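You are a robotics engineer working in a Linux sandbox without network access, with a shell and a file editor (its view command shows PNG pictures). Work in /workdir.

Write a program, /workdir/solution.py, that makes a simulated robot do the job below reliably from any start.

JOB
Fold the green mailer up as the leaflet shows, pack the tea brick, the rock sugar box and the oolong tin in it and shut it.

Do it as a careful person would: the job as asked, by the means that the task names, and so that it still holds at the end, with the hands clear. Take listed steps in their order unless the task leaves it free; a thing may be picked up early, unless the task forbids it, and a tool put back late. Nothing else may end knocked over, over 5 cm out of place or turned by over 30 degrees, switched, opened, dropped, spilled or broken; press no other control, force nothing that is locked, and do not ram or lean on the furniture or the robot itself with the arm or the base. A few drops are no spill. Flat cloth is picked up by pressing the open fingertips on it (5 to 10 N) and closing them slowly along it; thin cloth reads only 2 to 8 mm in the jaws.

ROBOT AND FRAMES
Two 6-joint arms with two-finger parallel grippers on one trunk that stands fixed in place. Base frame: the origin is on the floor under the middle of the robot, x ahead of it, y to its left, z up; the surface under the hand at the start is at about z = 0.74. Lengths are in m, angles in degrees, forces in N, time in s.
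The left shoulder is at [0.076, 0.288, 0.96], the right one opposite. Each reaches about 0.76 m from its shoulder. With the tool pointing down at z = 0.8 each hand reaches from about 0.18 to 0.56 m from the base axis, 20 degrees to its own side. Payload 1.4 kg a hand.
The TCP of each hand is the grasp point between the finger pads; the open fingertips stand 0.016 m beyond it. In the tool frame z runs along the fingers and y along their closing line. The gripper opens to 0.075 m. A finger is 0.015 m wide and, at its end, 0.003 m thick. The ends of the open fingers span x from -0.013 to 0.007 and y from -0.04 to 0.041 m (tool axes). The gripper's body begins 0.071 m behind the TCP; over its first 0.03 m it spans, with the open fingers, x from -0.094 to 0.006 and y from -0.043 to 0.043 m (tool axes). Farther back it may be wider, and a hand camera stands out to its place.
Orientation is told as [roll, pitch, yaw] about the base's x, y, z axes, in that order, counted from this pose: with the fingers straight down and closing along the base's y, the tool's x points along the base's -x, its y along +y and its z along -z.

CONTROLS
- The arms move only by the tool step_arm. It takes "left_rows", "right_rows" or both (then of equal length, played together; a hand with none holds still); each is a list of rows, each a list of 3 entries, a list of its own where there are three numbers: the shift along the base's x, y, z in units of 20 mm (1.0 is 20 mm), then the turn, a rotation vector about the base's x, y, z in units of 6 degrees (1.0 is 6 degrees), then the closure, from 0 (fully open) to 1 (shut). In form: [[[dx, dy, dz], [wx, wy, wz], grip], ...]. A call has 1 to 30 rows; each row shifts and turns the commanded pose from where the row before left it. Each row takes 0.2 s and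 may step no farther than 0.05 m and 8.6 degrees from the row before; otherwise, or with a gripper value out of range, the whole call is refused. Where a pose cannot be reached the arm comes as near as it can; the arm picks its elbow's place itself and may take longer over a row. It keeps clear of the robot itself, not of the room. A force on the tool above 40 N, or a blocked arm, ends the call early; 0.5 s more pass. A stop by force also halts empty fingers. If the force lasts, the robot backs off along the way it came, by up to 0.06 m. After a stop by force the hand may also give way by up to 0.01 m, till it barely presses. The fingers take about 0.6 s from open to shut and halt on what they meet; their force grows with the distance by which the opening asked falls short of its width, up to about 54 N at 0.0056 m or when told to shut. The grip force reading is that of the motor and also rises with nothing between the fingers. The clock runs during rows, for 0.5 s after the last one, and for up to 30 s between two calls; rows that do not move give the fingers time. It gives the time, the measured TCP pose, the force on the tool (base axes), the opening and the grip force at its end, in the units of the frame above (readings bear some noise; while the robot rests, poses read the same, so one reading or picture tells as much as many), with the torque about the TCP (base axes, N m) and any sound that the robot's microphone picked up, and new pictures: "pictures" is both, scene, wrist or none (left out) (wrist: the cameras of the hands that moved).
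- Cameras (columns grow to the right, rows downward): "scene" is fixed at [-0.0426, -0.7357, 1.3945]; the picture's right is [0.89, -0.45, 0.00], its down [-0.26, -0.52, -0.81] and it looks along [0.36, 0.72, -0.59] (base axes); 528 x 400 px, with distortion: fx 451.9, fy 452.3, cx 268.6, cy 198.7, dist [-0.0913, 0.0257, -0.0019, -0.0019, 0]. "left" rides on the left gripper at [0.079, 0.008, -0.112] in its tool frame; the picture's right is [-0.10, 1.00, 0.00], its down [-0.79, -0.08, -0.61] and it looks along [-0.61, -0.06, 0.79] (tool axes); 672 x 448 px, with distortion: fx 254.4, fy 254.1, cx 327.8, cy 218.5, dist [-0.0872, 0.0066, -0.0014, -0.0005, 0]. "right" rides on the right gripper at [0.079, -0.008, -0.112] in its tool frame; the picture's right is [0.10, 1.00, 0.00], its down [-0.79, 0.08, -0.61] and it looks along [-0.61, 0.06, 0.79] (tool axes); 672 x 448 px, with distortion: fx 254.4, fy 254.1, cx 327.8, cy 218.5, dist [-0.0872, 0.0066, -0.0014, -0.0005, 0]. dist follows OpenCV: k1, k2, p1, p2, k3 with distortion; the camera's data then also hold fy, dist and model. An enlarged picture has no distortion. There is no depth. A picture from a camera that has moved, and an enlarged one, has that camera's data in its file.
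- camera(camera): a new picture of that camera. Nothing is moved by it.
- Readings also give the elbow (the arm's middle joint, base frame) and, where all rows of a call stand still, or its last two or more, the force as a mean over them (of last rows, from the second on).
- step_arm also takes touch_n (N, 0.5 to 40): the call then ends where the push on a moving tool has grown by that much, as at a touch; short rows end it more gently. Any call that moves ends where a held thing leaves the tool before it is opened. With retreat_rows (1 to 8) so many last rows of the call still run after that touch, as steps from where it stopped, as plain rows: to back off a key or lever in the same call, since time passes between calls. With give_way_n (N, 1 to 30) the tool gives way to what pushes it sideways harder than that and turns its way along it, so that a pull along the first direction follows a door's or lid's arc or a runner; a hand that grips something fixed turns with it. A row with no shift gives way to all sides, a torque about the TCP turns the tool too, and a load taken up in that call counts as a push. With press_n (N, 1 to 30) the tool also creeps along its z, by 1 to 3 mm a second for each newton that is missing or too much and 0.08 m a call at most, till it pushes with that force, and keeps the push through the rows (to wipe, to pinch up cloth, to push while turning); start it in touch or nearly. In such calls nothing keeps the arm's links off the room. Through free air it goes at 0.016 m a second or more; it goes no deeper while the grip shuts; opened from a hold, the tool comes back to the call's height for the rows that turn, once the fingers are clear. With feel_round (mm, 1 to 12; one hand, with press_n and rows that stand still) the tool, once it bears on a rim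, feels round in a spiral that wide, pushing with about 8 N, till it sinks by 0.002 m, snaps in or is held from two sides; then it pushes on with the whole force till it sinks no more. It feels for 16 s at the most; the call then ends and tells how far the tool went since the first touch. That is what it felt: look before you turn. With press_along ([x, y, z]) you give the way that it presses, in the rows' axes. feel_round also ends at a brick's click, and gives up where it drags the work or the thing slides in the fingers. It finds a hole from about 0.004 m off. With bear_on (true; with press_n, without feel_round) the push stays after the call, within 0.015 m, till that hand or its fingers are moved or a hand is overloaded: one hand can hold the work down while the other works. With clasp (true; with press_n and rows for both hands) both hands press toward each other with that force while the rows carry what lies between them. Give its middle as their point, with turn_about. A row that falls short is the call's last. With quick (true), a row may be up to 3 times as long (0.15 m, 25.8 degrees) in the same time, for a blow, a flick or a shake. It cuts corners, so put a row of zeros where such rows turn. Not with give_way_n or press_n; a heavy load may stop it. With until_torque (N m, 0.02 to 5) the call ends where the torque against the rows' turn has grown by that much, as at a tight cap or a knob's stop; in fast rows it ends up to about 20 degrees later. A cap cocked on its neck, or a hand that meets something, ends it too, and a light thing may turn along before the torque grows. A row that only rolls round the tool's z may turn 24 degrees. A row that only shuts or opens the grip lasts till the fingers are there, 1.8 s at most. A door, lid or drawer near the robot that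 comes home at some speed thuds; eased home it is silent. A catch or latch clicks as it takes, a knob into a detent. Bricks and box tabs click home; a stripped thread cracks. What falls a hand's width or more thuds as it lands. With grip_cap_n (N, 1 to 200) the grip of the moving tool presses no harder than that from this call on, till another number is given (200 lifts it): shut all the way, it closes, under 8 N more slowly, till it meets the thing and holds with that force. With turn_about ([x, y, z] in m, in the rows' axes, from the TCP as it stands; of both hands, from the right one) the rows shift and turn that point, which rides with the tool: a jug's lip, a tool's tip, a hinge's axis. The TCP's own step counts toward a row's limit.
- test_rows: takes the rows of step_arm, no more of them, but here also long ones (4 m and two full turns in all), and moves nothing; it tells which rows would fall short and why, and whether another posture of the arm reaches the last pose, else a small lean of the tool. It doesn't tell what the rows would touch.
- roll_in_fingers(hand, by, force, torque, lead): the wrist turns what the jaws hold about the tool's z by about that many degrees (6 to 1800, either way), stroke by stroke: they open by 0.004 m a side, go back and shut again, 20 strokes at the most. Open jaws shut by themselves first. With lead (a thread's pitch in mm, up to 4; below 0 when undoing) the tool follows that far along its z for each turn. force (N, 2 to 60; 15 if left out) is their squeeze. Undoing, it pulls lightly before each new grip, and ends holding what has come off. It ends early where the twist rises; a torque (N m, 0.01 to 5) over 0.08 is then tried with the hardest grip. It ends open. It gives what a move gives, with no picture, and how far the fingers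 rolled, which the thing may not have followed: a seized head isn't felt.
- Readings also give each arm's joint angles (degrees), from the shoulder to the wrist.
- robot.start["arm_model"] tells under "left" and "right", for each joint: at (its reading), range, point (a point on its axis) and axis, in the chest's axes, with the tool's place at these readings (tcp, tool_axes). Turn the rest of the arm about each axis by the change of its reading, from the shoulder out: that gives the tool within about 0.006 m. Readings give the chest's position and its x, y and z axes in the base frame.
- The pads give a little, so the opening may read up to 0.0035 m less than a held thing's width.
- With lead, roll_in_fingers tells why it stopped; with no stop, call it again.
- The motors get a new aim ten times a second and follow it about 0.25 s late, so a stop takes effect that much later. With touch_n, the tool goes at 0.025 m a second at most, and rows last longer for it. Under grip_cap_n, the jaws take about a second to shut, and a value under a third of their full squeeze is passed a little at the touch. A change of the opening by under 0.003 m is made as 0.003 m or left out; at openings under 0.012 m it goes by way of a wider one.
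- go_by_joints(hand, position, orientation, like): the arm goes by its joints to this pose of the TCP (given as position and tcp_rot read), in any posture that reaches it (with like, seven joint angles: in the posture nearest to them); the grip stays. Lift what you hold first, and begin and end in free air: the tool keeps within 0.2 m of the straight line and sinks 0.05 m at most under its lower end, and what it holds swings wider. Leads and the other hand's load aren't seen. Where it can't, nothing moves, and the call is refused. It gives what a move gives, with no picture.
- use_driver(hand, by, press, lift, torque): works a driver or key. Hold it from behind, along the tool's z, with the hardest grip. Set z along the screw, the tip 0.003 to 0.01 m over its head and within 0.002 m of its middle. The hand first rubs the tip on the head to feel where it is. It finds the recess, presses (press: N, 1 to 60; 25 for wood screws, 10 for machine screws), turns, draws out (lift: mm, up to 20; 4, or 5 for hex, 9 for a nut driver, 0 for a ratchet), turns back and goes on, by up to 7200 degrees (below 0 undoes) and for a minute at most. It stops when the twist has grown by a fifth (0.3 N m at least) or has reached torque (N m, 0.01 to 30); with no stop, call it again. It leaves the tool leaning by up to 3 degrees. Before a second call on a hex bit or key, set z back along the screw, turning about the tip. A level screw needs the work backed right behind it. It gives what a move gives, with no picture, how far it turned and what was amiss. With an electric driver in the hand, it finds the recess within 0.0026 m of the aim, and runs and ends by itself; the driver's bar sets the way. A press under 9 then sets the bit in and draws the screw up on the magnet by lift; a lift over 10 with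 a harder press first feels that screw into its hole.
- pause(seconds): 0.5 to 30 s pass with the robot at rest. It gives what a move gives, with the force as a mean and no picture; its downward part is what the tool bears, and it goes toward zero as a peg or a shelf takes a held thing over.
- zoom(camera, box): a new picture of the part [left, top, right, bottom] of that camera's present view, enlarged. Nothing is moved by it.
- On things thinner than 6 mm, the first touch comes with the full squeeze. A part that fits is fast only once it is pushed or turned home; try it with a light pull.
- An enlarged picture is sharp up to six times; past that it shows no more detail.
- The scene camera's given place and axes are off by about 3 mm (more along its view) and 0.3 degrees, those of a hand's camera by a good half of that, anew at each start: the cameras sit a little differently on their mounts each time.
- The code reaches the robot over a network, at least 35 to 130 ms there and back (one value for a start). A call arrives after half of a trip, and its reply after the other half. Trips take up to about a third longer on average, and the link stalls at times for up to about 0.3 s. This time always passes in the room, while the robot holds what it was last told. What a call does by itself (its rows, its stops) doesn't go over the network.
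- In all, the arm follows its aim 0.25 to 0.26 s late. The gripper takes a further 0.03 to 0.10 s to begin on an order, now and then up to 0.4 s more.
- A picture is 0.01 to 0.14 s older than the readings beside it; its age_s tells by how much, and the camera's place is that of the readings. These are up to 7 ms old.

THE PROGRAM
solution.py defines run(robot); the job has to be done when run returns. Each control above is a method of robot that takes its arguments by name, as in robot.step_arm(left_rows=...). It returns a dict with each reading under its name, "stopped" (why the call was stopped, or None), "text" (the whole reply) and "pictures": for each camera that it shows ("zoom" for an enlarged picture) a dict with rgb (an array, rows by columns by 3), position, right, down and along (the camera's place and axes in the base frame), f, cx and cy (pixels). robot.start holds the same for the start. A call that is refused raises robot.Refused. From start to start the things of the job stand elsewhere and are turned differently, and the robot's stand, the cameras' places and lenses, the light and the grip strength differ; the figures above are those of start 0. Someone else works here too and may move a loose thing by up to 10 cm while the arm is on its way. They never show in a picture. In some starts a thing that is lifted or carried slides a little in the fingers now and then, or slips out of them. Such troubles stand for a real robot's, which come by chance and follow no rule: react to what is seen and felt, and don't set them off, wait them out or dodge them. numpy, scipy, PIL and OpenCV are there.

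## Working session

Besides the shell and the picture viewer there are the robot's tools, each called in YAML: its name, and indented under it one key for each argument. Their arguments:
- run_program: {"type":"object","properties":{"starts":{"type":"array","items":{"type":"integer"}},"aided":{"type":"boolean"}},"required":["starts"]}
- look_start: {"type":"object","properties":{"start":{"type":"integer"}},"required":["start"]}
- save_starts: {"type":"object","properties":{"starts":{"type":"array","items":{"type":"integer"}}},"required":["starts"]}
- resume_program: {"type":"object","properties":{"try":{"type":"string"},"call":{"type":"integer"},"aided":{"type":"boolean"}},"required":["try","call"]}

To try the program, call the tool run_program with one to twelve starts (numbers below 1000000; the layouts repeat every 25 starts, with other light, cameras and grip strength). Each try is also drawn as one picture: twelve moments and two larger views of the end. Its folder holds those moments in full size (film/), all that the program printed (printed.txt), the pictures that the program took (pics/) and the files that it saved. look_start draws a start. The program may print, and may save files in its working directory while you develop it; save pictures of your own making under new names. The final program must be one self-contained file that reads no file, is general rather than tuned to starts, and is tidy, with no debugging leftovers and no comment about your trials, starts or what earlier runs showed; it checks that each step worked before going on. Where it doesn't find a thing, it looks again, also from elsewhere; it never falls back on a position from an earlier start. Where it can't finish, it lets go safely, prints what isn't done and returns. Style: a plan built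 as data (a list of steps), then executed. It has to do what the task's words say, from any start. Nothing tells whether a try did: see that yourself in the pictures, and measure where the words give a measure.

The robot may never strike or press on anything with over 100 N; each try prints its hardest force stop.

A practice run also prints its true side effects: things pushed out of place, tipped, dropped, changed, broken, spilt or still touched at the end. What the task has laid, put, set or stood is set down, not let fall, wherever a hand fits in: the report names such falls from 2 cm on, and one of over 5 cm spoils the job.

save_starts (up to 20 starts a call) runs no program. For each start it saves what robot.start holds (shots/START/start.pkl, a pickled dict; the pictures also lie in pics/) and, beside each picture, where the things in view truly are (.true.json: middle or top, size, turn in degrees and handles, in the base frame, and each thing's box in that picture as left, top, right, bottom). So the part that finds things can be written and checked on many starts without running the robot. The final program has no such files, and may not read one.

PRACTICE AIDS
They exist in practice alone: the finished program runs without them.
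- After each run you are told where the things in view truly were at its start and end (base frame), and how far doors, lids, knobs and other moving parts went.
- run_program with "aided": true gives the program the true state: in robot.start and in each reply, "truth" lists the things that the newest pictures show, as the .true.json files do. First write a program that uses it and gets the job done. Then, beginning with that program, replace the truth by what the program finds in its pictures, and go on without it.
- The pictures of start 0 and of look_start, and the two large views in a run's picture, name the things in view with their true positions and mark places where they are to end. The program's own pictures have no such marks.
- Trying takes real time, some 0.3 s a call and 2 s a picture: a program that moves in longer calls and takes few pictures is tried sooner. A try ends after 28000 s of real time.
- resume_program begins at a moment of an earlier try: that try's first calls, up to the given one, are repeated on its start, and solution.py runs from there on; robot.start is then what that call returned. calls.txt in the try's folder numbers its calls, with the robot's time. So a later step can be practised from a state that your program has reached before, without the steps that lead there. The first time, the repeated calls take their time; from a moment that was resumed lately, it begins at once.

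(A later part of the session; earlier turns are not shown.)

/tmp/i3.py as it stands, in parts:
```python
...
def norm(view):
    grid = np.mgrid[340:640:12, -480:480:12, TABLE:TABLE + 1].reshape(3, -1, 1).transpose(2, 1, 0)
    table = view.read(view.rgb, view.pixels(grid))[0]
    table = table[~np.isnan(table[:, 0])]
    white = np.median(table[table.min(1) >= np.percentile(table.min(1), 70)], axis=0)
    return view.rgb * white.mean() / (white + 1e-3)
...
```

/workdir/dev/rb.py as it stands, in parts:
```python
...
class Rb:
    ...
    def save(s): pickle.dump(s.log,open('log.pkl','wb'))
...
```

run_program:
  starts: [218,219,221,222,223,225,226,227,229,231]

```text
start 218: the program ran to its end; ended at 1445 s after 622 calls; force stops 0; side effects: none; picture: runs/087_start218/film.png
truly, at the start (base frame, m): green mailer middle [0.556, 0.166, 0.741], turned 119.0 degrees; tea brick middle [0.461, -0.232, 0.749], turned 132.0 degrees; green mailer inside top [0.552, 0.164, 0.743], turned 119.0 degrees; rock sugar box middle [0.353, -0.258, 0.75], turned 75.0 degrees; oolong tin middle [0.487, 0.45, 0.75], turned 0.0 degrees; green mailer tuck flap middle [0.331, 0.041, 0.741], turned to -0.0 degrees (shut 90.0, open 0.0); green mailer right lid wing middle [0.35, 0.175, 0.741], turned to 0.0 degrees (shut 90.0, open 0.0); green mailer left lid wing middle [0.455, -0.014, 0.741], turned to 0.0 degrees (shut 90.0, open 0.0); green mailer lid middle [0.403, 0.081, 0.741], turned to -0.0 degrees (shut 90.0, open 0.0); green mailer right back ear middle [0.421, 0.229, 0.741], turned to 0.0 degrees (shut 90.0, open 0.0); green mailer back wall middle [0.479, 0.123, 0.741], turned to -0.0 degrees (shut 90.0, open 0.0); green mailer right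 outer wall middle [0.494, 0.277, 0.741], turned to -0.0 degrees (shut 90.0, open 0.0); green mailer right wall top middle [0.478, 0.305, 0.741], turned to 0.0 degrees (shut 90.0, open 0.0); green mailer right inner wall middle [0.463, 0.333, 0.741], turned to 0.0 degrees (shut 90.0, open 0.0); green mailer left back ear middle [0.539, 0.018, 0.741], turned to 0.0 degrees (shut 90.0, open 0.0); green mailer right front ear middle [0.573, 0.313, 0.741], turned to -0.0 degrees (shut 90.0, open 0.0)
truly, at the end (base frame, m): green mailer left wall top middle [0.43, 0.106, 0.799], turned to 93.4 degrees (shut 90.0, open 0.0); green mailer right wall top middle [0.442, -0.084, 0.799], turned to 92.5 degrees (shut 90.0, open 0.0); green mailer left outer wall middle [0.429, 0.109, 0.771], turned to 89.5 degrees (shut 90.0, open 0.0); green mailer left lid wing middle [0.43, 0.098, 0.776], turned to 88.9 degrees (shut 90.0, open 0.0); green mailer left inner wall middle [0.43, 0.102, 0.771], turned to 85.9 degrees (shut 90.0, open 0.0); green mailer right outer wall middle [0.442, -0.087, 0.771], turned to 89.5 degrees (shut 90.0, open 0.0); green mailer right lid wing middle [0.441, -0.076, 0.776], turned to 88.9 degrees (shut 90.0, open 0.0); green mailer right inner wall middle [0.441, -0.08, 0.771], turned to 86.7 degrees (shut 90.0, open 0.0); green mailer lid middle [0.436, 0.011, 0.797], turned to 91.1 degrees (shut 90.0, open 0.0); green mailer front wall middle [0.376, 0.007, 0.77], turned to 89.2 degrees (shut 90.0, open 0.0)
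truly, parts that move: green mailer tuck flap turns from 90 (shut) to 0 (open) degrees: -0 at the start, -2.3 to 125.6 on the way, 88.5 at the end; green mailer right lid wing turns from 90 (shut) to 0 (open) degrees: 0 at the start, -1.1 to 92.1 on the way, 88.9 at the end; green mailer left lid wing turns from 90 (shut) to 0 (open) degrees: 0 at the start, -1.6 to 93.7 on the way, 88.9 at the end; green mailer lid turns from 90 (shut) to 0 (open) degrees: -0 at the start, -4.8 to 91.1 on the way, 91.1 at the end; green mailer right back ear turns from 90 (shut) to 0 (open) degrees: 0 at the start, -18.4 to 169.3 on the way, 89.5 at the end; green mailer back wall turns from 90 (shut) to 0 (open) degrees: -0 at the start, -0 to 143 on the way, 91.3 at the end; green mailer right outer wall turns from 90 (shut) to 0 (open) degrees: -0 at the start, -0 to 90.5 on the way, 89.5 at the end; green mailer right wall top turns from 90 (shut) to 0 (open) degrees: 0 at the start, 0 to 99.1 on the way, 92.5 at the end
The mailer is packed and shut.

start 219: the program ran to its end; ended at 1301 s after 540 calls; force stops 0; side effects: none; picture: runs/087_start219/film.png
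truly, at the start (base frame, m): green mailer middle [0.47, 0.036, 0.741], turned -160.0 degrees; tea brick middle [0.388, -0.351, 0.749], turned 93.0 degrees; green mailer inside top [0.471, 0.032, 0.743], turned -160.0 degrees; rock sugar box middle [0.477, -0.402, 0.75], turned -62.0 degrees; oolong tin middle [0.354, 0.263, 0.75], turned -151.0 degrees; green mailer right front ear middle [0.327, 0.076, 0.741], turned to -0.0 degrees (shut 90.0, open 0.0); green mailer right lid wing middle [0.427, -0.166, 0.741], turned to 0.0 degrees (shut 90.0, open 0.0); green mailer right outer wall middle [0.35, -0.007, 0.741], turned to -0.0 degrees (shut 90.0, open 0.0); green mailer right back ear middle [0.385, -0.087, 0.741], turned to 0.0 degrees (shut 90.0, open 0.0); green mailer right wall top middle [0.319, -0.018, 0.741], turned to 0.0 degrees (shut 90.0, open 0.0); green mailer front wall middle [0.44, 0.118, 0.741], turned to 0.0 degrees (shut 90.0, open 0.0); green mailer right inner wall middle [0.289, -0.029, 0.741], turned to 0.0 degrees (shut 90.0, open 0.0); green mailer lid middle [0.529, -0.129, 0.741], turned to -0.0 degrees (shut 90.0, open 0.0); green mailer tuck flap middle [0.557, -0.207, 0.741], turned to -0.0 degrees (shut 90.0, open 0.0); green mailer back wall middle [0.5, -0.047, 0.741], turned to -0.0 degrees (shut 90.0, open 0.0); green mailer left front ear middle [0.555, 0.158, 0.741], turned to -0.0 degrees (shut 90.0, open 0.0)
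truly, at the end (base frame, m): green mailer left wall top middle [0.424, 0.097, 0.799], turned to 93.7 degrees (shut 90.0, open 0.0); green mailer right wall top middle [0.428, -0.093, 0.799], turned to 92.1 degrees (shut 90.0, open 0.0); green mailer left outer wall middle [0.424, 0.101, 0.771], turned to 89.5 degrees (shut 90.0, open 0.0); green mailer left lid wing middle [0.424, 0.09, 0.776], turned to 88.9 degrees (shut 90.0, open 0.0); green mailer right outer wall middle [0.428, -0.096, 0.771], turned to 89.5 degrees (shut 90.0, open 0.0); green mailer left inner wall middle [0.424, 0.094, 0.771], turned to 85.6 degrees (shut 90.0, open 0.0); green mailer right lid wing middle [0.428, -0.085, 0.776], turned to 88.9 degrees (shut 90.0, open 0.0); green mailer right inner wall middle [0.428, -0.089, 0.771], turned to 87.2 degrees (shut 90.0, open 0.0); green mailer lid middle [0.426, 0.002, 0.797], turned to 91.1 degrees (shut 90.0, open 0.0); green mailer front wall middle [0.367, 0.001, 0.77], turned to 89.2 degrees (shut 90.0, open 0.0)
truly, parts that move: green mailer right front ear turns from 90 (shut) to 0 (open) degrees: -0 at the start, -76.3 to 159.4 on the way, 89.5 at the end; green mailer right lid wing turns from 90 (shut) to 0 (open) degrees: 0 at the start, -0.5 to 92.8 on the way, 88.9 at the end; green mailer right outer wall turns from 90 (shut) to 0 (open) degrees: -0 at the start, -0 to 90.5 on the way, 89.5 at the end; green mailer right back ear turns from 90 (shut) to 0 (open) degrees: 0 at the start, -14.7 to 171.4 on the way, 89.5 at the end; green mailer right wall top turns from 90 (shut) to 0 (open) degrees: 0 at the start, 0 to 94.5 on the way, 92.1 at the end; green mailer front wall turns from 90 (shut) to 0 (open) degrees: 0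 at the start, 0 to 160.6 on the way, 89.2 at the end; green mailer right inner wall turns from 90 (shut) to 0 (open) degrees: 0 at the start, 0 to 104.9 on the way, 87.2 at the end; green mailer lid turns from 90 (shut) to 0 (open) degrees: -0 at the start, -3.8 to 91.1 on the way, 91.1 at the end
The mailer is packed and shut.

start 221: the program ran to its end; ended at 1487 s after 620 calls; force stops 0; side effects: none; picture: runs/087_start221/film.png
truly, at the start (base frame, m): green mailer middle [0.492, -0.07, 0.741], turned 2.0 degrees; tea brick middle [0.368, -0.311, 0.749], turned -57.0 degrees; rock sugar box middle [0.5, -0.269, 0.75], turned 40.0 degrees; oolong tin middle [0.342, 0.217, 0.75], turned -101.0 degrees; green mailer left front ear middle [0.374, -0.16, 0.741], turned to -0.0 degrees (shut 90.0, open 0.0); green mailer left wall top middle [0.333, -0.075, 0.741], turned to 0.0 degrees (shut 90.0, open 0.0); green mailer left inner wall middle [0.301, -0.075, 0.741], turned to 0.0 degrees (shut 90.0, open 0.0); green mailer left outer wall middle [0.365, -0.074, 0.741], turned to -0.0 degrees (shut 90.0, open 0.0); green mailer left lid wing middle [0.379, 0.102, 0.741], turned to 0.0 degrees (shut 90.0, open 0.0); green mailer front wall middle [0.495, -0.158, 0.741], turned to 0.0 degrees (shut 90.0, open 0.0); green mailer left back ear middle [0.369, 0.013, 0.741], turned to 0.0 degrees (shut 90.0, open 0.0); green mailer lid middle [0.488, 0.104, 0.741], turned to -0.0 degrees (shut 90.0, open 0.0); green mailer back wall middle [0.49, 0.018, 0.741], turned to -0.0 degrees (shut 90.0, open 0.0); green mailer tuck flap middle [0.486, 0.187, 0.741], turned to -0.0 degrees (shut 90.0, open 0.0); green mailer right front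 ear middle [0.616, -0.154, 0.741], turned to -0.0 degrees (shut 90.0, open 0.0); green mailer right outer wall middle [0.62, -0.067, 0.741], turned to -0.0 degrees (shut 90.0, open 0.0)
truly, at the end (base frame, m): green mailer left wall top middle [0.439, 0.083, 0.799], turned to 93.3 degrees (shut 90.0, open 0.0); green mailer right wall top middle [0.442, -0.107, 0.799], turned to 92.2 degrees (shut 90.0, open 0.0); green mailer left outer wall middle [0.439, 0.086, 0.771], turned to 89.5 degrees (shut 90.0, open 0.0); green mailer left lid wing middle [0.439, 0.075, 0.776], turned to 88.9 degrees (shut 90.0, open 0.0); green mailer right outer wall middle [0.442, -0.111, 0.771], turned to 89.5 degrees (shut 90.0, open 0.0); green mailer left inner wall middle [0.439, 0.079, 0.771], turned to 86.0 degrees (shut 90.0, open 0.0); green mailer right lid wing middle [0.442, -0.1, 0.776], turned to 88.9 degrees (shut 90.0, open 0.0); green mailer right inner wall middle [0.442, -0.104, 0.771], turned to 87.1 degrees (shut 90.0, open 0.0); green mailer lid middle [0.441, -0.012, 0.797], turned to 91.1 degrees (shut 90.0, open 0.0); green mailer front wall middle [0.381, -0.013, 0.77], turned to 89.2 degrees (shut 90.0, open 0.0)
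truly, parts that move: green mailer left front ear turns from 90 (shut) to 0 (open) degrees: -0 at the start, -74.2 to 163.6 on the way, 89.5 at the end; green mailer left wall top turns from 90 (shut) to 0 (open) degrees: 0 at the start, 0 to 99.1 on the way, 93.3 at the end; green mailer left inner wall turns from 90 (shut) to 0 (open) degrees: 0 at the start, 0 to 108.9 on the way, 86 at the end; green mailer left outer wall turns from 90 (shut) to 0 (open) degrees: -0 at the start, -0 to 90.4 on the way, 89.5 at the end; green mailer left lid wing turns from 90 (shut) to 0 (open) degrees: 0 at the start, -1.7 to 93 on the way, 88.9 at the end; green mailer front wall turns from 90 (shut) to 0 (open) degrees: 0 at the start, 0 to 159.9 on the way, 89.2 at the end; green mailer left back ear turns from 90 (shut) to 0 (open) degrees: 0 at the start, -13.6 to 153.3 on the way, 89.5 at the end; green mailer lid turns from 90 (shut) to 0 (open) degrees: -0 at the start, -3.1 to 91.1 on the way, 91.1 at the end
set aside what is in the way: the rock sugar box isn't in the jaws
pack the tea brick: the arm stopped: stopped in row 12 (right hand): the held thing left the tool; the commanded pose is now the measured one
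The mailer is packed and shut.

start 222: the program ran to its end; ended at 1351 s after 557 calls; force stops 0; side effects: none; picture: runs/087_start222/film.png
truly, at the start (base frame, m): green mailer middle [0.46, 0.082, 0.741], turned -33.0 degrees; tea brick middle [0.331, -0.412, 0.749], turned -42.0 degrees; green mailer inside top [0.462, 0.085, 0.743], turned -33.0 degrees; rock sugar box middle [0.46, -0.351, 0.75], turned -151.0 degrees; oolong tin middle [0.333, 0.331, 0.75], turned 96.0 degrees; green mailer left wall top middle [0.325, 0.168, 0.741], turned to 0.0 degrees (shut 90.0, open 0.0); green mailer left outer wall middle [0.352, 0.151, 0.741], turned to -0.0 degrees (shut 90.0, open 0.0); green mailer left front ear middle [0.311, 0.074, 0.741], turned to -0.0 degrees (shut 90.0, open 0.0); green mailer left inner wall middle [0.298, 0.185, 0.741], turned to 0.0 degrees (shut 90.0, open 0.0); green mailer left back ear middle [0.404, 0.22, 0.741], turned to 0.0 degrees (shut 90.0, open 0.0); green mailer front wall middle [0.412, 0.008, 0.741], turned to 0.0 degrees (shut 90.0, open 0.0); green mailer right front ear middle [0.515, -0.056, 0.741], turned to -0.0 degrees (shut 90.0, open 0.0); green mailer back wall middle [0.507, 0.156, 0.741], turned to -0.0 degrees (shut 90.0, open 0.0); green mailer left lid wing middle [0.463, 0.288, 0.741], turned to 0.0 degrees (shut 90.0, open 0.0); green mailer lid middle [0.554, 0.229, 0.741], turned to -0.0 degrees (shut 90.0, open 0.0); green mailer right outer wall middle [0.567, 0.013, 0.741], turned to -0.0 degrees (shut 90.0, open 0.0)
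truly, at the end (base frame, m): green mailer right wall top middle [0.431, -0.083, 0.799], turned to 92.4 degrees (shut 90.0, open 0.0); green mailer left wall top middle [0.416, 0.107, 0.799], turned to 93.6 degrees (shut 90.0, open 0.0); green mailer right outer wall middle [0.432, -0.086, 0.771], turned to 89.5 degrees (shut 90.0, open 0.0); green mailer right lid wing middle [0.431, -0.075, 0.776], turned to 88.9 degrees (shut 90.0, open 0.0); green mailer left outer wall middle [0.416, 0.11, 0.771], turned to 89.5 degrees (shut 90.0, open 0.0); green mailer right inner wall middle [0.431, -0.079, 0.771], turned to 86.8 degrees (shut 90.0, open 0.0); green mailer left lid wing middle [0.417, 0.099, 0.776], turned to 88.9 degrees (shut 90.0, open 0.0); green mailer left inner wall middle [0.417, 0.103, 0.771], turned to 85.7 degrees (shut 90.0, open 0.0); green mailer lid middle [0.424, 0.012, 0.797], turned to 91.1 degrees (shut 90.0, open 0.0); green mailer front wall middle [0.365, 0.007, 0.77], turned to 89.2 degrees (shut 90.0, open 0.0)
truly, parts that move: green mailer left wall top turns from 90 (shut) to 0 (open) degrees: 0 at the start, 0 to 98.4 on the way, 93.6 at the end; green mailer left outer wall turns from 90 (shut) to 0 (open) degrees: -0 at the start, -0 to 90.5 on the way, 89.5 at the end; green mailer left front ear turns from 90 (shut) to 0 (open) degrees: -0 at the start, -75 to 164.2 on the way, 89.5 at the end; green mailer left inner wall turns from 90 (shut) to 0 (open) degrees: 0 at the start, 0 to 109.2 on the way, 85.7 at the end; green mailer left back ear turns from 90 (shut) to 0 (open) degrees: 0 at the start, -14.8 to 150.9 on the way, 89.5 at the end; green mailer front wall turns from 90 (shut) to 0 (open) degrees: 0 at the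 start, 0 to 160.2 on the way, 89.2 at the end; green mailer right front ear turns from 90 (shut) to 0 (open) degrees: -0 at the start, -75 to 162.7 on the way, 89.5 at the end; green mailer back wall turns from 90 (shut) to 0 (open) degrees: -0 at the start, -0 to 142 on the way, 91.3 at the end
The mailer is packed and shut.

start 223: the program ran to its end; ended at 1431 s after 597 calls; force stops 0; side effects: none; picture: runs/087_start223/film.png
truly, at the start (base frame, m): green mailer middle [0.543, -0.089, 0.741], turned 94.0 degrees; tea brick middle [0.528, -0.39, 0.749], turned 16.0 degrees; green mailer inside top [0.539, -0.089, 0.743], turned 94.0 degrees; rock sugar box middle [0.425, -0.316, 0.75], turned -23.0 degrees; oolong tin middle [0.487, 0.207, 0.75], turned 97.0 degrees; green mailer right lid wing middle [0.36, 0.007, 0.741], turned to 0.0 degrees (shut 90.0, open 0.0); green mailer left lid wing middle [0.375, -0.209, 0.741], turned to 0.0 degrees (shut 90.0, open 0.0); green mailer tuck flap middle [0.286, -0.107, 0.741], turned to -0.0 degrees (shut 90.0, open 0.0); green mailer lid middle [0.369, -0.101, 0.741], turned to -0.0 degrees (shut 90.0, open 0.0); green mailer left back ear middle [0.465, -0.216, 0.741], turned to 0.0 degrees (shut 90.0, open 0.0); green mailer right back ear middle [0.448, 0.026, 0.741], turned to 0.0 degrees (shut 90.0, open 0.0); green mailer back wall middle [0.455, -0.095, 0.741], turned to -0.0 degrees (shut 90.0, open 0.0); green mailer left outer wall middle [0.552, -0.216, 0.741], turned to -0.0 degrees (shut 90.0, open 0.0); green mailer left wall top middle [0.554, -0.248, 0.741], turned to 0.0 degrees (shut 90.0, open 0.0); green mailer left inner wall middle [0.557, -0.28, 0.741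], turned to 0.0 degrees (shut 90.0, open 0.0); green mailer right outer wall middle [0.534, 0.038, 0.741], turned to -0.0 degrees (shut 90.0, open 0.0)
truly, at the end (base frame, m): green mailer left wall top middle [0.428, 0.11, 0.799], turned to 93.7 degrees (shut 90.0, open 0.0); green mailer right wall top middle [0.435, -0.08, 0.799], turned to 92.4 degrees (shut 90.0, open 0.0); green mailer left outer wall middle [0.428, 0.114, 0.771], turned to 89.5 degrees (shut 90.0, open 0.0); green mailer left lid wing middle [0.428, 0.103, 0.776], turned to 88.9 degrees (shut 90.0, open 0.0); green mailer left inner wall middle [0.428, 0.107, 0.771], turned to 85.6 degrees (shut 90.0, open 0.0); green mailer right outer wall middle [0.435, -0.083, 0.771], turned to 89.5 degrees (shut 90.0, open 0.0); green mailer right lid wing middle [0.435, -0.072, 0.776], turned to 88.9 degrees (shut 90.0, open 0.0); green mailer right inner wall middle [0.435, -0.076, 0.771], turned to 86.9 degrees (shut 90.0, open 0.0); green mailer lid middle [0.432, 0.015, 0.797], turned to 91.1 degrees (shut 90.0, open 0.0); green mailer front wall middle [0.372, 0.013, 0.77], turned to 89.2 degrees (shut 90.0, open 0.0)
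truly, parts that move: green mailer right lid wing turns from 90 (shut) to 0 (open) degrees: 0 at the start, -2.9 to 91.2 on the way, 88.9 at the end; green mailer left lid wing turns from 90 (shut) to 0 (open) degrees: 0 at the start, -0.4 to 94.2 on the way, 88.9 at the end; green mailer tuck flap turns from 90 (shut) to 0 (open) degrees: -0 at the start, -3.8 to 115.9 on the way, 88.5 at the end; green mailer lid turns from 90 (shut) to 0 (open) degrees: -0 at the start, -4.9 to 91.1 on the way, 91.1 at the end; green mailer left back ear turns from 90 (shut) to 0 (open) degrees: 0 at the start, -6 to 157.6 on the way, 89.5 at the end; green mailer right back ear turns from 90 (shut) to 0 (open) degrees: 0 at the start, -19.4 to 166.8 on the way, 89.5 at the end; green mailer back wall turns from 90 (shut) to 0 (open) degrees: -0 at the start, -0.3 to 143.4 on the way, 91.3 at the end; green mailer left outer wall turns from 90 (shut) to 0 (open) degrees: -0 at the start, -0 to 90.4 on the way, 89.5 at the end
The mailer is packed and shut.

start 225: the program ran to its end; ended at 1369 s after 564 calls; force stops 0; side effects: none; picture: runs/087_start225/film.png
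truly, at the start (base frame, m): green mailer middle [0.4, -0.02, 0.741], turned -37.0 degrees; tea brick middle [0.267, -0.202, 0.749], turned -67.0 degrees; green mailer inside top [0.402, -0.017, 0.743], turned -37.0 degrees; rock sugar box middle [0.354, -0.346, 0.75], turned 63.0 degrees; oolong tin middle [0.271, 0.373, 0.75], turned -1.0 degrees; green mailer left inner wall middle [0.246, 0.094, 0.741], turned to 0.0 degrees (shut 90.0, open 0.0); green mailer left wall top middle [0.271, 0.075, 0.741], turned to 0.0 degrees (shut 90.0, open 0.0); green mailer left outer wall middle [0.297, 0.056, 0.741], turned to -0.0 degrees (shut 90.0, open 0.0); green mailer left back ear middle [0.354, 0.122, 0.741], turned to 0.0 degrees (shut 90.0, open 0.0); green mailer left front ear middle [0.251, -0.018, 0.741], turned to -0.0 degrees (shut 90.0, open 0.0); green mailer front wall middle [0.347, -0.091, 0.741], turned to 0.0 degrees (shut 90.0, open 0.0); green mailer right front ear middle [0.445, -0.162, 0.741], turned to -0.0 degrees (shut 90.0, open 0.0); green mailer left lid wing middle [0.417, 0.185, 0.741], turned to 0.0 degrees (shut 90.0, open 0.0); green mailer back wall middle [0.452, 0.051, 0.741], turned to -0.0 degrees (shut 90.0, open 0.0); green mailer right outer wall middle [0.502, -0.096, 0.741], turned to -0.0 degrees (shut 90.0, open 0.0); green mailer lid middle [0.504, 0.12, 0.741], turned to -0.0 degrees (shut 90.0, open 0.0)
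truly, at the end (base frame, m): green mailer right wall top middle [0.43, -0.116, 0.799], turned to 92.5 degrees (shut 90.0, open 0.0); green mailer left wall top middle [0.432, 0.075, 0.799], turned to 93.6 degrees (shut 90.0, open 0.0); green mailer right outer wall middle [0.43, -0.119, 0.771], turned to 89.5 degrees (shut 90.0, open 0.0); green mailer right lid wing middle [0.43, -0.108, 0.776], turned to 88.9 degrees (shut 90.0, open 0.0); green mailer left outer wall middle [0.432, 0.078, 0.771], turned to 89.5 degrees (shut 90.0, open 0.0); green mailer right inner wall middle [0.43, -0.112, 0.771], turned to 86.8 degrees (shut 90.0, open 0.0); green mailer left lid wing middle [0.432, 0.067, 0.776], turned to 88.9 degrees (shut 90.0, open 0.0); green mailer left inner wall middle [0.432, 0.071, 0.771], turned to 85.7 degrees (shut 90.0, open 0.0); green mailer lid middle [0.431, -0.02, 0.797], turned to 91.1 degrees (shut 90.0, open 0.0); green mailer front wall middle [0.371, -0.02, 0.77], turned to 89.2 degrees (shut 90.0, open 0.0)
truly, parts that move: green mailer left inner wall turns from 90 (shut) to 0 (open) degrees: 0 at the start, 0 to 109.6 on the way, 85.7 at the end; green mailer left wall top turns from 90 (shut) to 0 (open) degrees: 0 at the start, 0 to 99.1 on the way, 93.6 at the end; green mailer left outer wall turns from 90 (shut) to 0 (open) degrees: -0 at the start, -0 to 90.5 on the way, 89.5 at the end; green mailer left back ear turns from 90 (shut) to 0 (open) degrees: 0 at the start, -23.8 to 163.3 on the way, 89.5 at the end; green mailer left front ear turns from 90 (shut) to 0 (open) degrees: -0 at the start, -70.8 to 165.4 on the way, 89.5 at the end; green mailer front wall turns from 90 (shut) to 0 (open) degrees: 0 at the start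, 0 to 158.9 on the way, 89.2 at the end; green mailer right front ear turns from 90 (shut) to 0 (open) degrees: -0 at the start, -70.8 to 160.9 on the way, 89.5 at the end; green mailer left lid wing turns from 90 (shut) to 0 (open) degrees: 0 at the start, -1.7 to 94.4 on the way, 88.9 at the end
The mailer is packed and shut.

start 226: the program ran to its end; ended at 1421 s after 595 calls; force stops 0; side effects: none; picture: runs/087_start226/film.png
truly, at the start (base frame, m): green mailer middle [0.44, -0.079, 0.741], turned 1.0 degrees; tea brick middle [0.369, -0.382, 0.749], turned -7.0 degrees; green mailer inside top [0.44, -0.075, 0.743], turned 1.0 degrees; rock sugar box middle [0.478, -0.285, 0.75], turned -161.0 degrees; oolong tin middle [0.355, 0.316, 0.75], turned 75.0 degrees; green mailer left back ear middle [0.318, 0.006, 0.741], turned to 0.0 degrees (shut 90.0, open 0.0); green mailer left lid wing middle [0.33, 0.096, 0.741], turned to 0.0 degrees (shut 90.0, open 0.0); green mailer left wall top middle [0.28, -0.081, 0.741], turned to 0.0 degrees (shut 90.0, open 0.0); green mailer left inner wall middle [0.249, -0.081, 0.741], turned to 0.0 degrees (shut 90.0, open 0.0); green mailer left outer wall middle [0.313, -0.08, 0.741], turned to -0.0 degrees (shut 90.0, open 0.0); green mailer left front ear middle [0.32, -0.167, 0.741], turned to -0.0 degrees (shut 90.0, open 0.0); green mailer lid middle [0.438, 0.096, 0.741], turned to -0.0 degrees (shut 90.0, open 0.0); green mailer back wall middle [0.439, 0.009, 0.741], turned to -0.0 degrees (shut 90.0, open 0.0); green mailer front wall middle [0.441, -0.167, 0.741], turned to 0.0 degrees (shut 90.0, open 0.0); green mailer tuck flap middle [0.437, 0.178, 0.741], turned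 to -0.0 degrees (shut 90.0, open 0.0); green mailer right lid wing middle [0.547, 0.098, 0.741], turned to 0.0 degrees (shut 90.0, open 0.0)
truly, at the end (base frame, m): green mailer left wall top middle [0.428, 0.101, 0.799], turned to 92.7 degrees (shut 90.0, open 0.0); green mailer right wall top middle [0.438, -0.089, 0.799], turned to 92.5 degrees (shut 90.0, open 0.0); green mailer left outer wall middle [0.428, 0.105, 0.771], turned to 89.5 degrees (shut 90.0, open 0.0); green mailer right outer wall middle [0.438, -0.092, 0.771], turned to 89.5 degrees (shut 90.0, open 0.0); green mailer left lid wing middle [0.428, 0.093, 0.776], turned to 88.9 degrees (shut 90.0, open 0.0); green mailer left inner wall middle [0.428, 0.097, 0.771], turned to 86.5 degrees (shut 90.0, open 0.0); green mailer right lid wing middle [0.438, -0.081, 0.776], turned to 88.9 degrees (shut 90.0, open 0.0); green mailer right inner wall middle [0.438, -0.085, 0.771], turned to 86.8 degrees (shut 90.0, open 0.0); green mailer lid middle [0.433, 0.006, 0.797], turned to 91.1 degrees (shut 90.0, open 0.0); green mailer front wall middle [0.374, 0.003, 0.77], turned to 89.2 degrees (shut 90.0, open 0.0); green mailer back wall middle [0.491, 0.009, 0.771], turned to 91.2 degrees (shut 90.0, open 0.0)
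truly, parts that move: green mailer left back ear turns from 90 (shut) to 0 (open) degrees: 0 at the start, -22.1 to 163.5 on the way, 89.5 at the end; green mailer left lid wing turns from 90 (shut) to 0 (open) degrees: 0 at the start, -1.3 to 94.2 on the way, 88.9 at the end; green mailer left wall top turns from 90 (shut) to 0 (open) degrees: 0 at the start, 0 to 98.2 on the way, 92.7 at the end; green mailer left inner wall turns from 90 (shut) to 0 (open) degrees: 0 at the start, 0 to 109.1 on the way, 86.5 at the end; green mailer left outer wall turns from 90 (shut) to 0 (open) degrees: -0 at the start, -0 to 90.4 on the way, 89.5 at the end; green mailer left front ear turns from 90 (shut) to 0 (open) degrees: -0 at the start, -71.2 to 164.5 on the way, 89.5 at the end; green mailer lid turns from 90 (shut) to 0 (open) degrees: -0 at the start, -6.4 to 91.1 on the way, 91.1 at the end; green mailer back wall turns from 90 (shut) to 0 (open) degrees: -0 at the start, -0.2 to 144.4 on the way, 91.2 at the end
pack the tea brick: the arm stopped: stopped in row 7 (right hand): the held thing left the tool; the commanded pose is now the measured one
The mailer is packed and shut.

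start 227: the program ran to its end; ended at 1479 s after 608 calls; force stops 1, the hardest at 40 N; side effects: none; picture: runs/087_start227/film.png
truly, at the start (base frame, m): green mailer middle [0.373, 0.136, 0.741], turned -124.0 degrees; tea brick middle [0.568, -0.159, 0.749], turned -163.0 degrees; green mailer inside top [0.376, 0.134, 0.743], turned -124.0 degrees; rock sugar box middle [0.437, -0.325, 0.75], turned 177.0 degrees; oolong tin middle [0.417, 0.387, 0.75], turned 107.0 degrees; green mailer front wall middle [0.3, 0.185, 0.741], turned to 0.0 degrees (shut 90.0, open 0.0); green mailer left front ear middle [0.368, 0.285, 0.741], turned to -0.0 degrees (shut 90.0, open 0.0); green mailer left outer wall middle [0.443, 0.242, 0.741], turned to -0.0 degrees (shut 90.0, open 0.0); green mailer left wall top middle [0.461, 0.269, 0.741], turned to 0.0 degrees (shut 90.0, open 0.0); green mailer left inner wall middle [0.479, 0.296, 0.741], turned to 0.0 degrees (shut 90.0, open 0.0); green mailer right front ear middle [0.233, 0.084, 0.741], turned to -0.0 degrees (shut 90.0, open 0.0); green mailer back wall middle [0.446, 0.087, 0.741], turned to -0.0 degrees (shut 90.0, open 0.0); green mailer left back ear middle [0.512, 0.189, 0.741], turned to 0.0 degrees (shut 90.0, open 0.0); green mailer right outer wall middle [0.302, 0.03, 0.741], turned to -0.0 degrees (shut 90.0, open 0.0); green mailer right wall top middle [0.284, 0.003, 0.741], turned to 0.0 degrees (shut 90.0, open 0.0); green mailer right back ear middle [0.378, -0.012, 0.741], turned to 0.0 degrees (shut 90.0, open 0.0)
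truly, at the end (base frame, m): green mailer left wall top middle [0.435, 0.098, 0.799], turned to 93.7 degrees (shut 90.0, open 0.0); green mailer left outer wall middle [0.434, 0.101, 0.771], turned to 89.5 degrees (shut 90.0, open 0.0); green mailer left lid wing middle [0.436, 0.09, 0.776], turned to 88.9 degrees (shut 90.0, open 0.0); green mailer left inner wall middle [0.435, 0.094, 0.771], turned to 85.6 degrees (shut 90.0, open 0.0); green mailer right wall top middle [0.457, -0.091, 0.799], turned to 91.9 degrees (shut 90.0, open 0.0); green mailer right outer wall middle [0.458, -0.094, 0.771], turned to 89.5 degrees (shut 90.0, open 0.0); green mailer right inner wall middle [0.457, -0.087, 0.771], turned to 87.4 degrees (shut 90.0, open 0.0); green mailer lid middle [0.446, 0.004, 0.797], turned to 91.2 degrees (shut 90.0, open 0.0); green mailer front wall middle [0.387, -0.003, 0.77], turned to 89.3 degrees (shut 90.0, open 0.0)
truly, parts that move: green mailer front wall turns from 90 (shut) to 0 (open) degrees: 0 at the start, 0 to 158.8 on the way, 89.3 at the end; green mailer left front ear turns from 90 (shut) to 0 (open) degrees: -0 at the start, -70.3 to 167.9 on the way, 89.5 at the end; green mailer left outer wall turns from 90 (shut) to 0 (open) degrees: -0 at the start, -0 to 90.5 on the way, 89.5 at the end; green mailer left wall top turns from 90 (shut) to 0 (open) degrees: 0 at the start, 0 to 98.7 on the way, 93.7 at the end; green mailer left inner wall turns from 90 (shut) to 0 (open) degrees: 0 at the start, 0 to 108.7 on the way, 85.6 at the end; green mailer right front ear turns from 90 (shut) to 0 (open) degrees: -0 at the start, -70.3 to 159.1 on the way, 89.5 at the end; green mailer back wall turns from 90 (shut) to 0 (open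) degrees: -0 at the start, -0 to 143.3 on the way, 91.3 at the end; green mailer left back ear turns from 90 (shut) to 0 (open) degrees: 0 at the start, -5.9 to 150.7 on the way, 89.5 at the end
pack the oolong tin: the oolong tin isn't in the jaws
The mailer is packed and shut.

start 229: the program ran to its end; ended at 1438 s after 610 calls; force stops 0; side effects: none; picture: runs/087_start229/film.png
truly, at the start (base frame, m): green mailer middle [0.446, 0.029, 0.741], turned -128.0 degrees; tea brick middle [0.437, -0.287, 0.749], turned -113.0 degrees; green mailer inside top [0.449, 0.027, 0.743], turned -128.0 degrees; rock sugar box middle [0.363, -0.252, 0.75], turned 88.0 degrees; oolong tin middle [0.494, 0.299, 0.75], turned -98.0 degrees; green mailer front wall middle [0.376, 0.083, 0.741], turned to 0.0 degrees (shut 90.0, open 0.0); green mailer right inner wall middle [0.329, -0.123, 0.741], turned to 0.0 degrees (shut 90.0, open 0.0); green mailer right wall top middle [0.348, -0.097, 0.741], turned to 0.0 degrees (shut 90.0, open 0.0); green mailer right front ear middle [0.303, -0.014, 0.741], turned to -0.0 degrees (shut 90.0, open 0.0); green mailer right back ear middle [0.441, -0.119, 0.741], turned to 0.0 degrees (shut 90.0, open 0.0); green mailer right outer wall middle [0.368, -0.072, 0.741], turned to -0.0 degrees (shut 90.0, open 0.0); green mailer left front ear middle [0.451, 0.178, 0.741], turned to -0.0 degrees (shut 90.0, open 0.0); green mailer right lid wing middle [0.519, -0.163, 0.741], turned to 0.0 degrees (shut 90.0, open 0.0); green mailer left outer wall middle [0.523, 0.131, 0.741], turned to -0.0 degrees (shut 90.0, open 0.0); green mailer back wall middle [0.516, -0.024, 0.741], turned to -0.0 degrees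 (shut 90.0, open 0.0); green mailer left wall top middle [0.543, 0.156, 0.741], turned to 0.0 degrees (shut 90.0, open 0.0)
truly, at the end (base frame, m): green mailer left wall top middle [0.44, 0.085, 0.799], turned to 92.8 degrees (shut 90.0, open 0.0); green mailer right wall top middle [0.433, -0.106, 0.799], turned to 92.2 degrees (shut 90.0, open 0.0); green mailer left outer wall middle [0.44, 0.088, 0.771], turned to 89.5 degrees (shut 90.0, open 0.0); green mailer right outer wall middle [0.433, -0.109, 0.771], turned to 89.5 degrees (shut 90.0, open 0.0); green mailer left lid wing middle [0.44, 0.077, 0.776], turned to 88.9 degrees (shut 90.0, open 0.0); green mailer right lid wing middle [0.434, -0.098, 0.776], turned to 88.9 degrees (shut 90.0, open 0.0); green mailer left inner wall middle [0.44, 0.081, 0.771], turned to 86.5 degrees (shut 90.0, open 0.0); green mailer right inner wall middle [0.433, -0.102, 0.771], turned to 87.1 degrees (shut 90.0, open 0.0); green mailer lid middle [0.437, -0.011, 0.797], turned to 91.3 degrees (shut 90.0, open 0.0); green mailer front wall middle [0.377, -0.009, 0.77], turned to 89.3 degrees (shut 90.0, open 0.0); green mailer back wall middle [0.495, -0.013, 0.771], turned to 91.0 degrees (shut 90.0, open 0.0)
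truly, parts that move: green mailer front wall turns from 90 (shut) to 0 (open) degrees: 0 at the start, 0 to 160.6 on the way, 89.3 at the end; green mailer right inner wall turns from 90 (shut) to 0 (open) degrees: 0 at the start, 0 to 109.3 on the way, 87.1 at the end; green mailer right wall top turns from 90 (shut) to 0 (open) degrees: 0 at the start, 0 to 98.8 on the way, 92.2 at the end; green mailer right front ear turns from 90 (shut) to 0 (open) degrees: -0 at the start, -76.4 to 159.6 on the way, 89.5 at the end; green mailer right back ear turns from 90 (shut) to 0 (open) degrees: 0 at the start, -14.8 to 172 on the way, 89.5 at the end; green mailer right outer wall turns from 90 (shut) to 0 (open) degrees: -0 at the start, -0 to 90.5 on the way, 89.5 at the end; green mailer left front ear turns from 90 (shut) to 0 (open) degrees: -0 at the start, -76.4 to 163.5 on the way, 89.5 at the end; green mailer right lid wing turns from 90 (shut) to 0 (open) degrees: 0 at the start, -0.3 to 92.9 on the way, 88.9 at the end
The mailer is packed and shut.

start 231: the program ran to its end; ended at 1373 s after 574 calls; force stops 0; side effects: none; picture: runs/087_start231/film.png
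truly, at the start (base frame, m): green mailer middle [0.406, -0.004, 0.741], turned -107.0 degrees; tea brick middle [0.388, -0.309, 0.749], turned -31.0 degrees; green mailer inside top [0.41, -0.005, 0.743], turned -107.0 degrees; rock sugar box middle [0.511, -0.383, 0.75], turned 25.0 degrees; oolong tin middle [0.313, 0.193, 0.75], turned -149.0 degrees; green mailer front wall middle [0.322, 0.021, 0.741], turned to 0.0 degrees (shut 90.0, open 0.0); green mailer left front ear middle [0.358, 0.137, 0.741], turned to -0.0 degrees (shut 90.0, open 0.0); green mailer right front ear middle [0.288, -0.095, 0.741], turned to -0.0 degrees (shut 90.0, open 0.0); green mailer right inner wall middle [0.351, -0.187, 0.741], turned to 0.0 degrees (shut 90.0, open 0.0); green mailer left outer wall middle [0.443, 0.119, 0.741], turned to -0.0 degrees (shut 90.0, open 0.0); green mailer right wall top middle [0.36, -0.157, 0.741], turned to 0.0 degrees (shut 90.0, open 0.0); green mailer right outer wall middle [0.37, -0.126, 0.741], turned to -0.0 degrees (shut 90.0, open 0.0); green mailer left wall top middle [0.452, 0.15, 0.741], turned to 0.0 degrees (shut 90.0, open 0.0); green mailer left inner wall middle [0.461, 0.18, 0.741], turned to 0.0 degrees (shut 90.0, open 0.0); green mailer back wall middle [0.491, -0.029, 0.741], turned to -0.0 degrees (shut 90.0, open 0.0); green mailer right back ear middle [0.455, -0.144, 0.741], turned to 0.0 degrees (shut 90.0, open 0.0)
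truly, at the end (base frame, m): green mailer left wall top middle [0.415, 0.091, 0.799], turned to 93.6 degrees (shut 90.0, open 0.0); green mailer right wall top middle [0.422, -0.099, 0.799], turned to 92.4 degrees (shut 90.0, open 0.0); green mailer left outer wall middle [0.415, 0.094, 0.771], turned to 89.5 degrees (shut 90.0, open 0.0); green mailer left lid wing middle [0.415, 0.083, 0.776], turned to 88.9 degrees (shut 90.0, open 0.0); green mailer right outer wall middle [0.422, -0.103, 0.771], turned to 89.5 degrees (shut 90.0, open 0.0); green mailer left inner wall middle [0.415, 0.087, 0.771], turned to 85.6 degrees (shut 90.0, open 0.0); green mailer right lid wing middle [0.422, -0.092, 0.776], turned to 88.9 degrees (shut 90.0, open 0.0); green mailer right inner wall middle [0.422, -0.096, 0.771], turned to 86.9 degrees (shut 90.0, open 0.0); green mailer lid middle [0.419, -0.004, 0.797], turned to 91.1 degrees (shut 90.0, open 0.0); green mailer front wall middle [0.359, -0.006, 0.77], turned to 89.2 degrees (shut 90.0, open 0.0)
truly, parts that move: green mailer front wall turns from 90 (shut) to 0 (open) degrees: 0 at the start, 0 to 159.6 on the way, 89.2 at the end; green mailer left front ear turns from 90 (shut) to 0 (open) degrees: -0 at the start, -73.1 to 167.4 on the way, 89.5 at the end; green mailer right front ear turns from 90 (shut) to 0 (open) degrees: -0 at the start, -73.1 to 161.6 on the way, 89.5 at the end; green mailer right inner wall turns from 90 (shut) to 0 (open) degrees: 0 at the start, 0 to 110.6 on the way, 86.9 at the end; green mailer left outer wall turns from 90 (shut) to 0 (open) degrees: -0 at the start, -0 to 90.5 on the way, 89.5 at the end; green mailer right wall top turns from 90 (shut) to 0 (open) degrees: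 0 at the start, 0 to 98.5 on the way, 92.4 at the end; green mailer right outer wall turns from 90 (shut) to 0 (open) degrees: -0 at the start, -0 to 90.5 on the way, 89.5 at the end; green mailer left wall top turns from 90 (shut) to 0 (open) degrees: 0 at the start, 0 to 98.6 on the way, 93.6 at the end
The mailer is packed and shut.
```

```bash
cd /workdir; cmp solution.py backup/solution_087.py && echo same; python3 dev/unused.py; ls runs/087_start218 runs/087_start218/film; cat dev/mont.py; for s in 218 219 221 222 223 225 226 227 229 231; do echo "$s: $(tr '\n' '|' < runs/087_start$s/printed.txt | cut -c1-260)"; done
```

```text
same
unused def run
undefined set()
lines 2222 longest 130 0
runs/087_start218:
calls.txt
film
film.png
pics
printed.txt
solution.py

runs/087_start218/film:
00_0s.png
01_75s.png
02_123s.png
03_221s.png
04_420s.png
05_544s.png
06_691s.png
07_785s.png
08_972s.png
09_1286s.png
10_1355s.png
11_1445s.png
import sys
from PIL import Image
def mont(files,out='/workdir/view/a.png',cols=3,scale=1):
    ims=[Image.open(f).convert('RGB') for f in files]
    ims=[i.resize((int(i.width*scale),int(i.height*scale)),Image.LANCZOS) for i in ims]
    w=max(i.width for i in ims);h=max(i.height for i in ims)
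    W=Image.new('RGB',(w*min(cols,len(ims)),h*((len(ims)+cols-1)//cols)))
    for k,i in enumerate(ims): W.paste(i,(w*(k%cols),h*(k//cols)))
    W.save(out)
if __name__=='__main__':
    mont(sys.argv[3:],cols=int(sys.argv[1]),scale=float(sys.argv[2]))
218: The mailer is packed and shut.|
219: The mailer is packed and shut.|
221: set aside what is in the way: the rock sugar box isn't in the jaws|pack the tea brick: the arm stopped: stopped in row 12 (right hand): the held thing left the tool; the commanded pose is now the measured one|The mailer is packed and shut.|
222: The mailer is packed and shut.|
223: The mailer is packed and shut.|
225: The mailer is packed and shut.|
226: pack the tea brick: the arm stopped: stopped in row 7 (right hand): the held thing left the tool; the commanded pose is now the measured one|The mailer is packed and shut.|
227: pack the oolong tin: the oolong tin isn't in the jaws|The mailer is packed and shut.|
229: The mailer is packed and shut.|
231: The mailer is packed and shut.|
```

View /workdir/runs/087_start227/film.png

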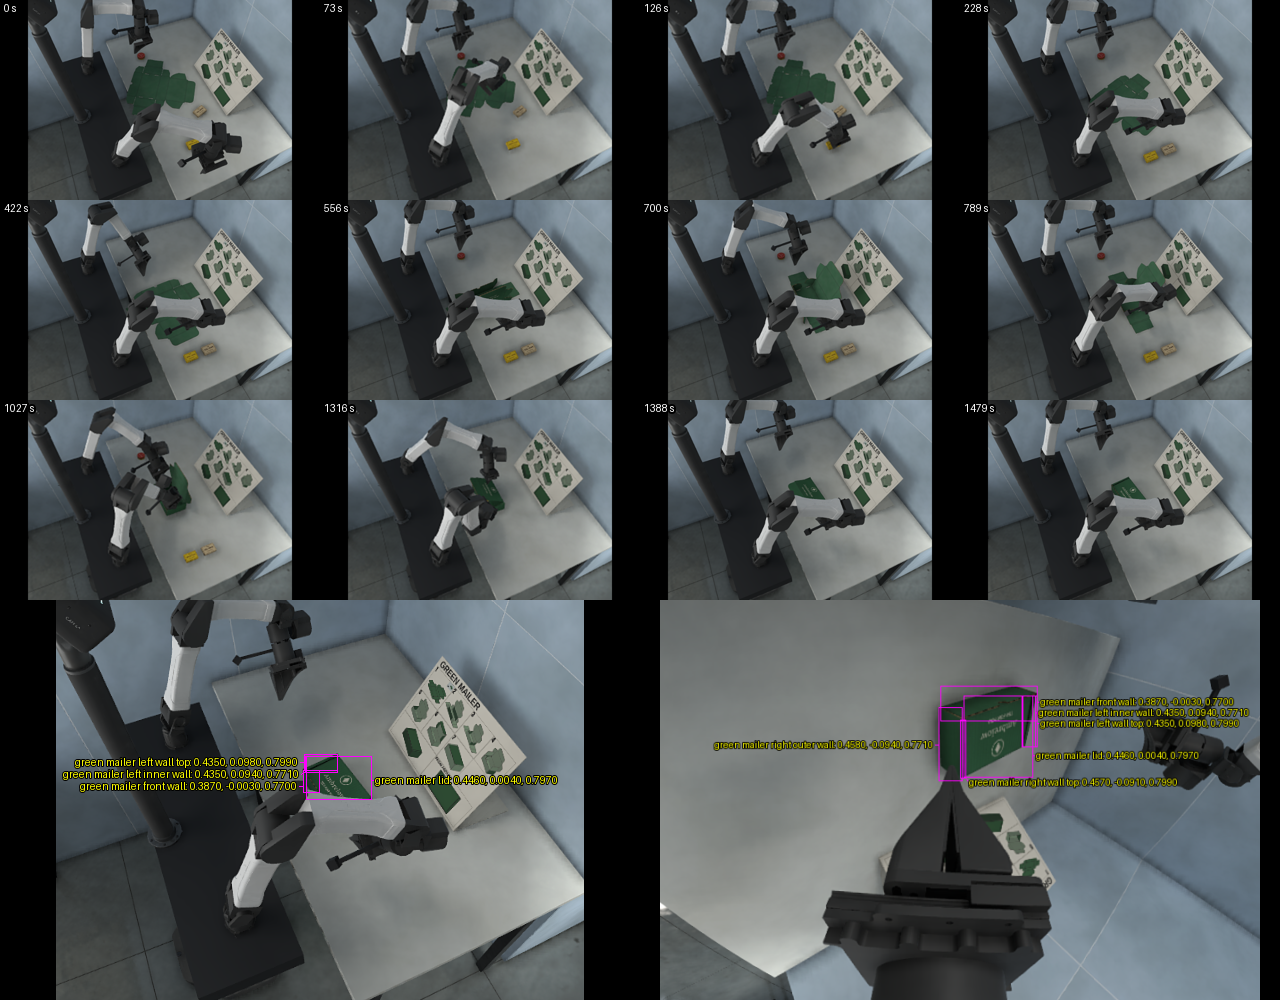

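```bash
cd /workdir; cat > /tmp/chk.py <<'E'
import glob, json, numpy as np, cv2
from PIL import Image, ImageDraw
S=[218,219,221,222,223,225,226,227,229,231]
W=Image.new('RGB',(5*280,4*220))
for n,s in enumerate(S):
    d=f'/workdir/runs/087_start{s}'
    best=None
    for f in sorted(glob.glob(d+'/pics/*_[lr]*.png'),key=lambda f:-int(f.split('/')[-1].split('_')[0]))[:70]:
        a=np.asarray(Image.open(f).convert('RGB')); h=cv2.cvtColor(a,cv2.COLOR_RGB2HSV).astype(int)
        red=((h[...,0]<12)|(h[...,0]>170))&(h[...,1]>90)&(h[...,2]>30); yel=(h[...,0]>18)&(h[...,0]<36)&(h[...,1]>130)&(h[...,2]>35)
        if red.sum()>250 and yel.sum()>400:
            c=[np.median(np.argwhere(m),0) for m in (red,yel)]
            if np.linalg.norm(c[0]-c[1])<90: best=(f,c[1]);break
    if best:
        f,c=best; im=Image.open(f).convert('RGB').crop((int(c[1]-140),int(c[0]-110),int(c[1]+140),int(c[0]+110)))
        ImageDraw.Draw(im).text((4,4),f"{s} {f.split('/')[-1]}",fill='white'); W.paste(im,(280*(n%5),440*(n//5)))
    im=Image.open(d+'/film.png').convert('RGB').crop((850,620,1130,840)); ImageDraw.Draw(im).text((4,4),f'{s} end',fill='white')
    W.paste(im,(280*(n%5),440*(n//5)+220))
W.save('/workdir/view/a.png')
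E
python3 /tmp/chk.py; grep -n -i "open(\|pickle\|truth\|start [0-9]\|run [0-9]\|trial\|debug\|imwrite\|\.save(" solution.py | head; grep -n "^import\|^from" solution.py; grep -n "print(" solution.py; head -20 solution.py; grep -n "#" solution.py | grep -v "# -----" | cut -c1-170
```

```text
1976:        trial = mailer.folded({f"{hand.name} wing": wing, "lid": lid})
1977:        tip, splay = wing_grip(trial, hand.name), np.interp(wing, [60, 90], [0, 3 * hand.side]) * trial.frame("lid")[:3, 2]
5:import copy
6:from collections import namedtuple
7:from contextlib import suppress
8:from itertools import product
10:import cv2
11:import numpy as np
12:from scipy import ndimage
13:from scipy.optimize import least_squares
14:from scipy.spatial import ConvexHull, cKDTree
2210:            print(f"{step.what}: {trouble}")
2220:            print("Not done:", "; ".join(later.what for later in PLAN[k:]))
2222:    print("The mailer is packed and shut.")
"""Fold the green mailer, pack the tea brick, the rock sugar box and the oolong tin, and shut it.

Lengths are in mm, angles in degrees, forces in N. A pose is a 4 x 4 matrix in the base frame.
"""
import copy
from collections import namedtuple
from contextlib import suppress
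from itertools import product

import cv2
import numpy as np
from scipy import ndimage
from scipy.optimize import least_squares
from scipy.spatial import ConvexHull, cKDTree

TABLE = 740.0
HANDS = ("left", "right")
SIDE = {"left": 1, "right": -1}


107:JOINT_SPRING = np.array([80, 80, 80, 10, 10, 10.0])      # N m per radian
108:JOINT_STICK = np.array([0.08, 0.33, 0.25, 0.2, 0.15, 0.12])  # lag that friction leaves
109:TIP = pose([-1, 0, 16])                                   # between the fingertips, from the TCP
167:WRIST = slab((-29, 0, 86, -29, 29), (29, 0, 86, -29, 29))     # the fifth joint's motor, in that joint's frame
179:BODY = ((168, 855), (112, 1075))     # front and top of the beam that bears the arms, and of the shoulders on it
180:BODY_PLAY = 6                        # the robot's own guard decides about poses this near to them
198:# A fingertip pose, the force to exert, the closure, and where along the closing line the force acts.
369:        for hand in self.hands if reply["stopped"] else ():     # a stop takes the push off both hands
446:# Its frame: origin under the middle of the base, x to the right side wall, y to the lid.
821:# size; by how much red exceeds blue in it, and how much at least in the box; its hue (yellow 0, red 1);
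822:# the height where that colour begins; the turn after which it looks the same
853:    cast = np.zeros(warm.shape, np.float32)     # between the box's walls, the light is green
933:        self.misses = 0     # tries at packing since something was last in the jaws
1049:REACH_LIMIT = np.array([645, 570])     # the leaflet and the wall stand beyond
1050:# points of the table, and the yaw of the hand that looks at them
1160:            if lost and is_within(job.mailer, expected[:3, 3]):     # just seen from above; from here a wall hides it
1222:        ferry(pose([-15 * to_box, 0, 0]) @ above(hold.drop))     # clear of the open lid
1248:    if is_within(job.mailer, hold.pick[:3, 3]):     # the box may have come along
1502:# where the helper holds the base (from the crease; its roll, pitch and force), and how far out the hand comes in from
1562:BENT_BACK = {"front": -36, "back": -6}     # where over-folding their walls leaves the ears
1689:    over = np.clip(0.3 * (90 - start), 0.5, 6)     # the ear meets the base and slips in the jaws
1714:SQUEEZES = (22, 22, 30, 16)     # how hard the jaws hold the doubled wall while they lean, try by try
1737:        self.upright = min(self.start + (94 - self.outer) / 0.75, 200)     # the outer wall stands
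1738:        self.level = max(self.upright, 170)                                # the inner wall can be held down from above
1852:    if stray and job.mailer[f"{side} wall"] < 20:     # ears that stand out jam the outer wall
1870:ROW = {BRICK: (49, 0), SUGAR: (-8, 7), TIN: (-55, 9)}     # where along the box each is set down, and how far it is slid on
1912:        level, limit = job.mailer.level(), np.array([HALF_LENGTH - 25, HALF_WIDTH - 22, 9])     # room for the fingers
1960:WINGS_IN = 40      # the lid's angle at which the side walls keep the wings in
2160:# unsure and states tell Job.look what a step that went wrong may have left behind
2162:CARRYING_TRIES = 9     # a thing that has slipped or been moved is simply taken again
2164:# roll, pitch and yaw of the tool, the camera's distance, and how far beyond the blank's middle it looks
```

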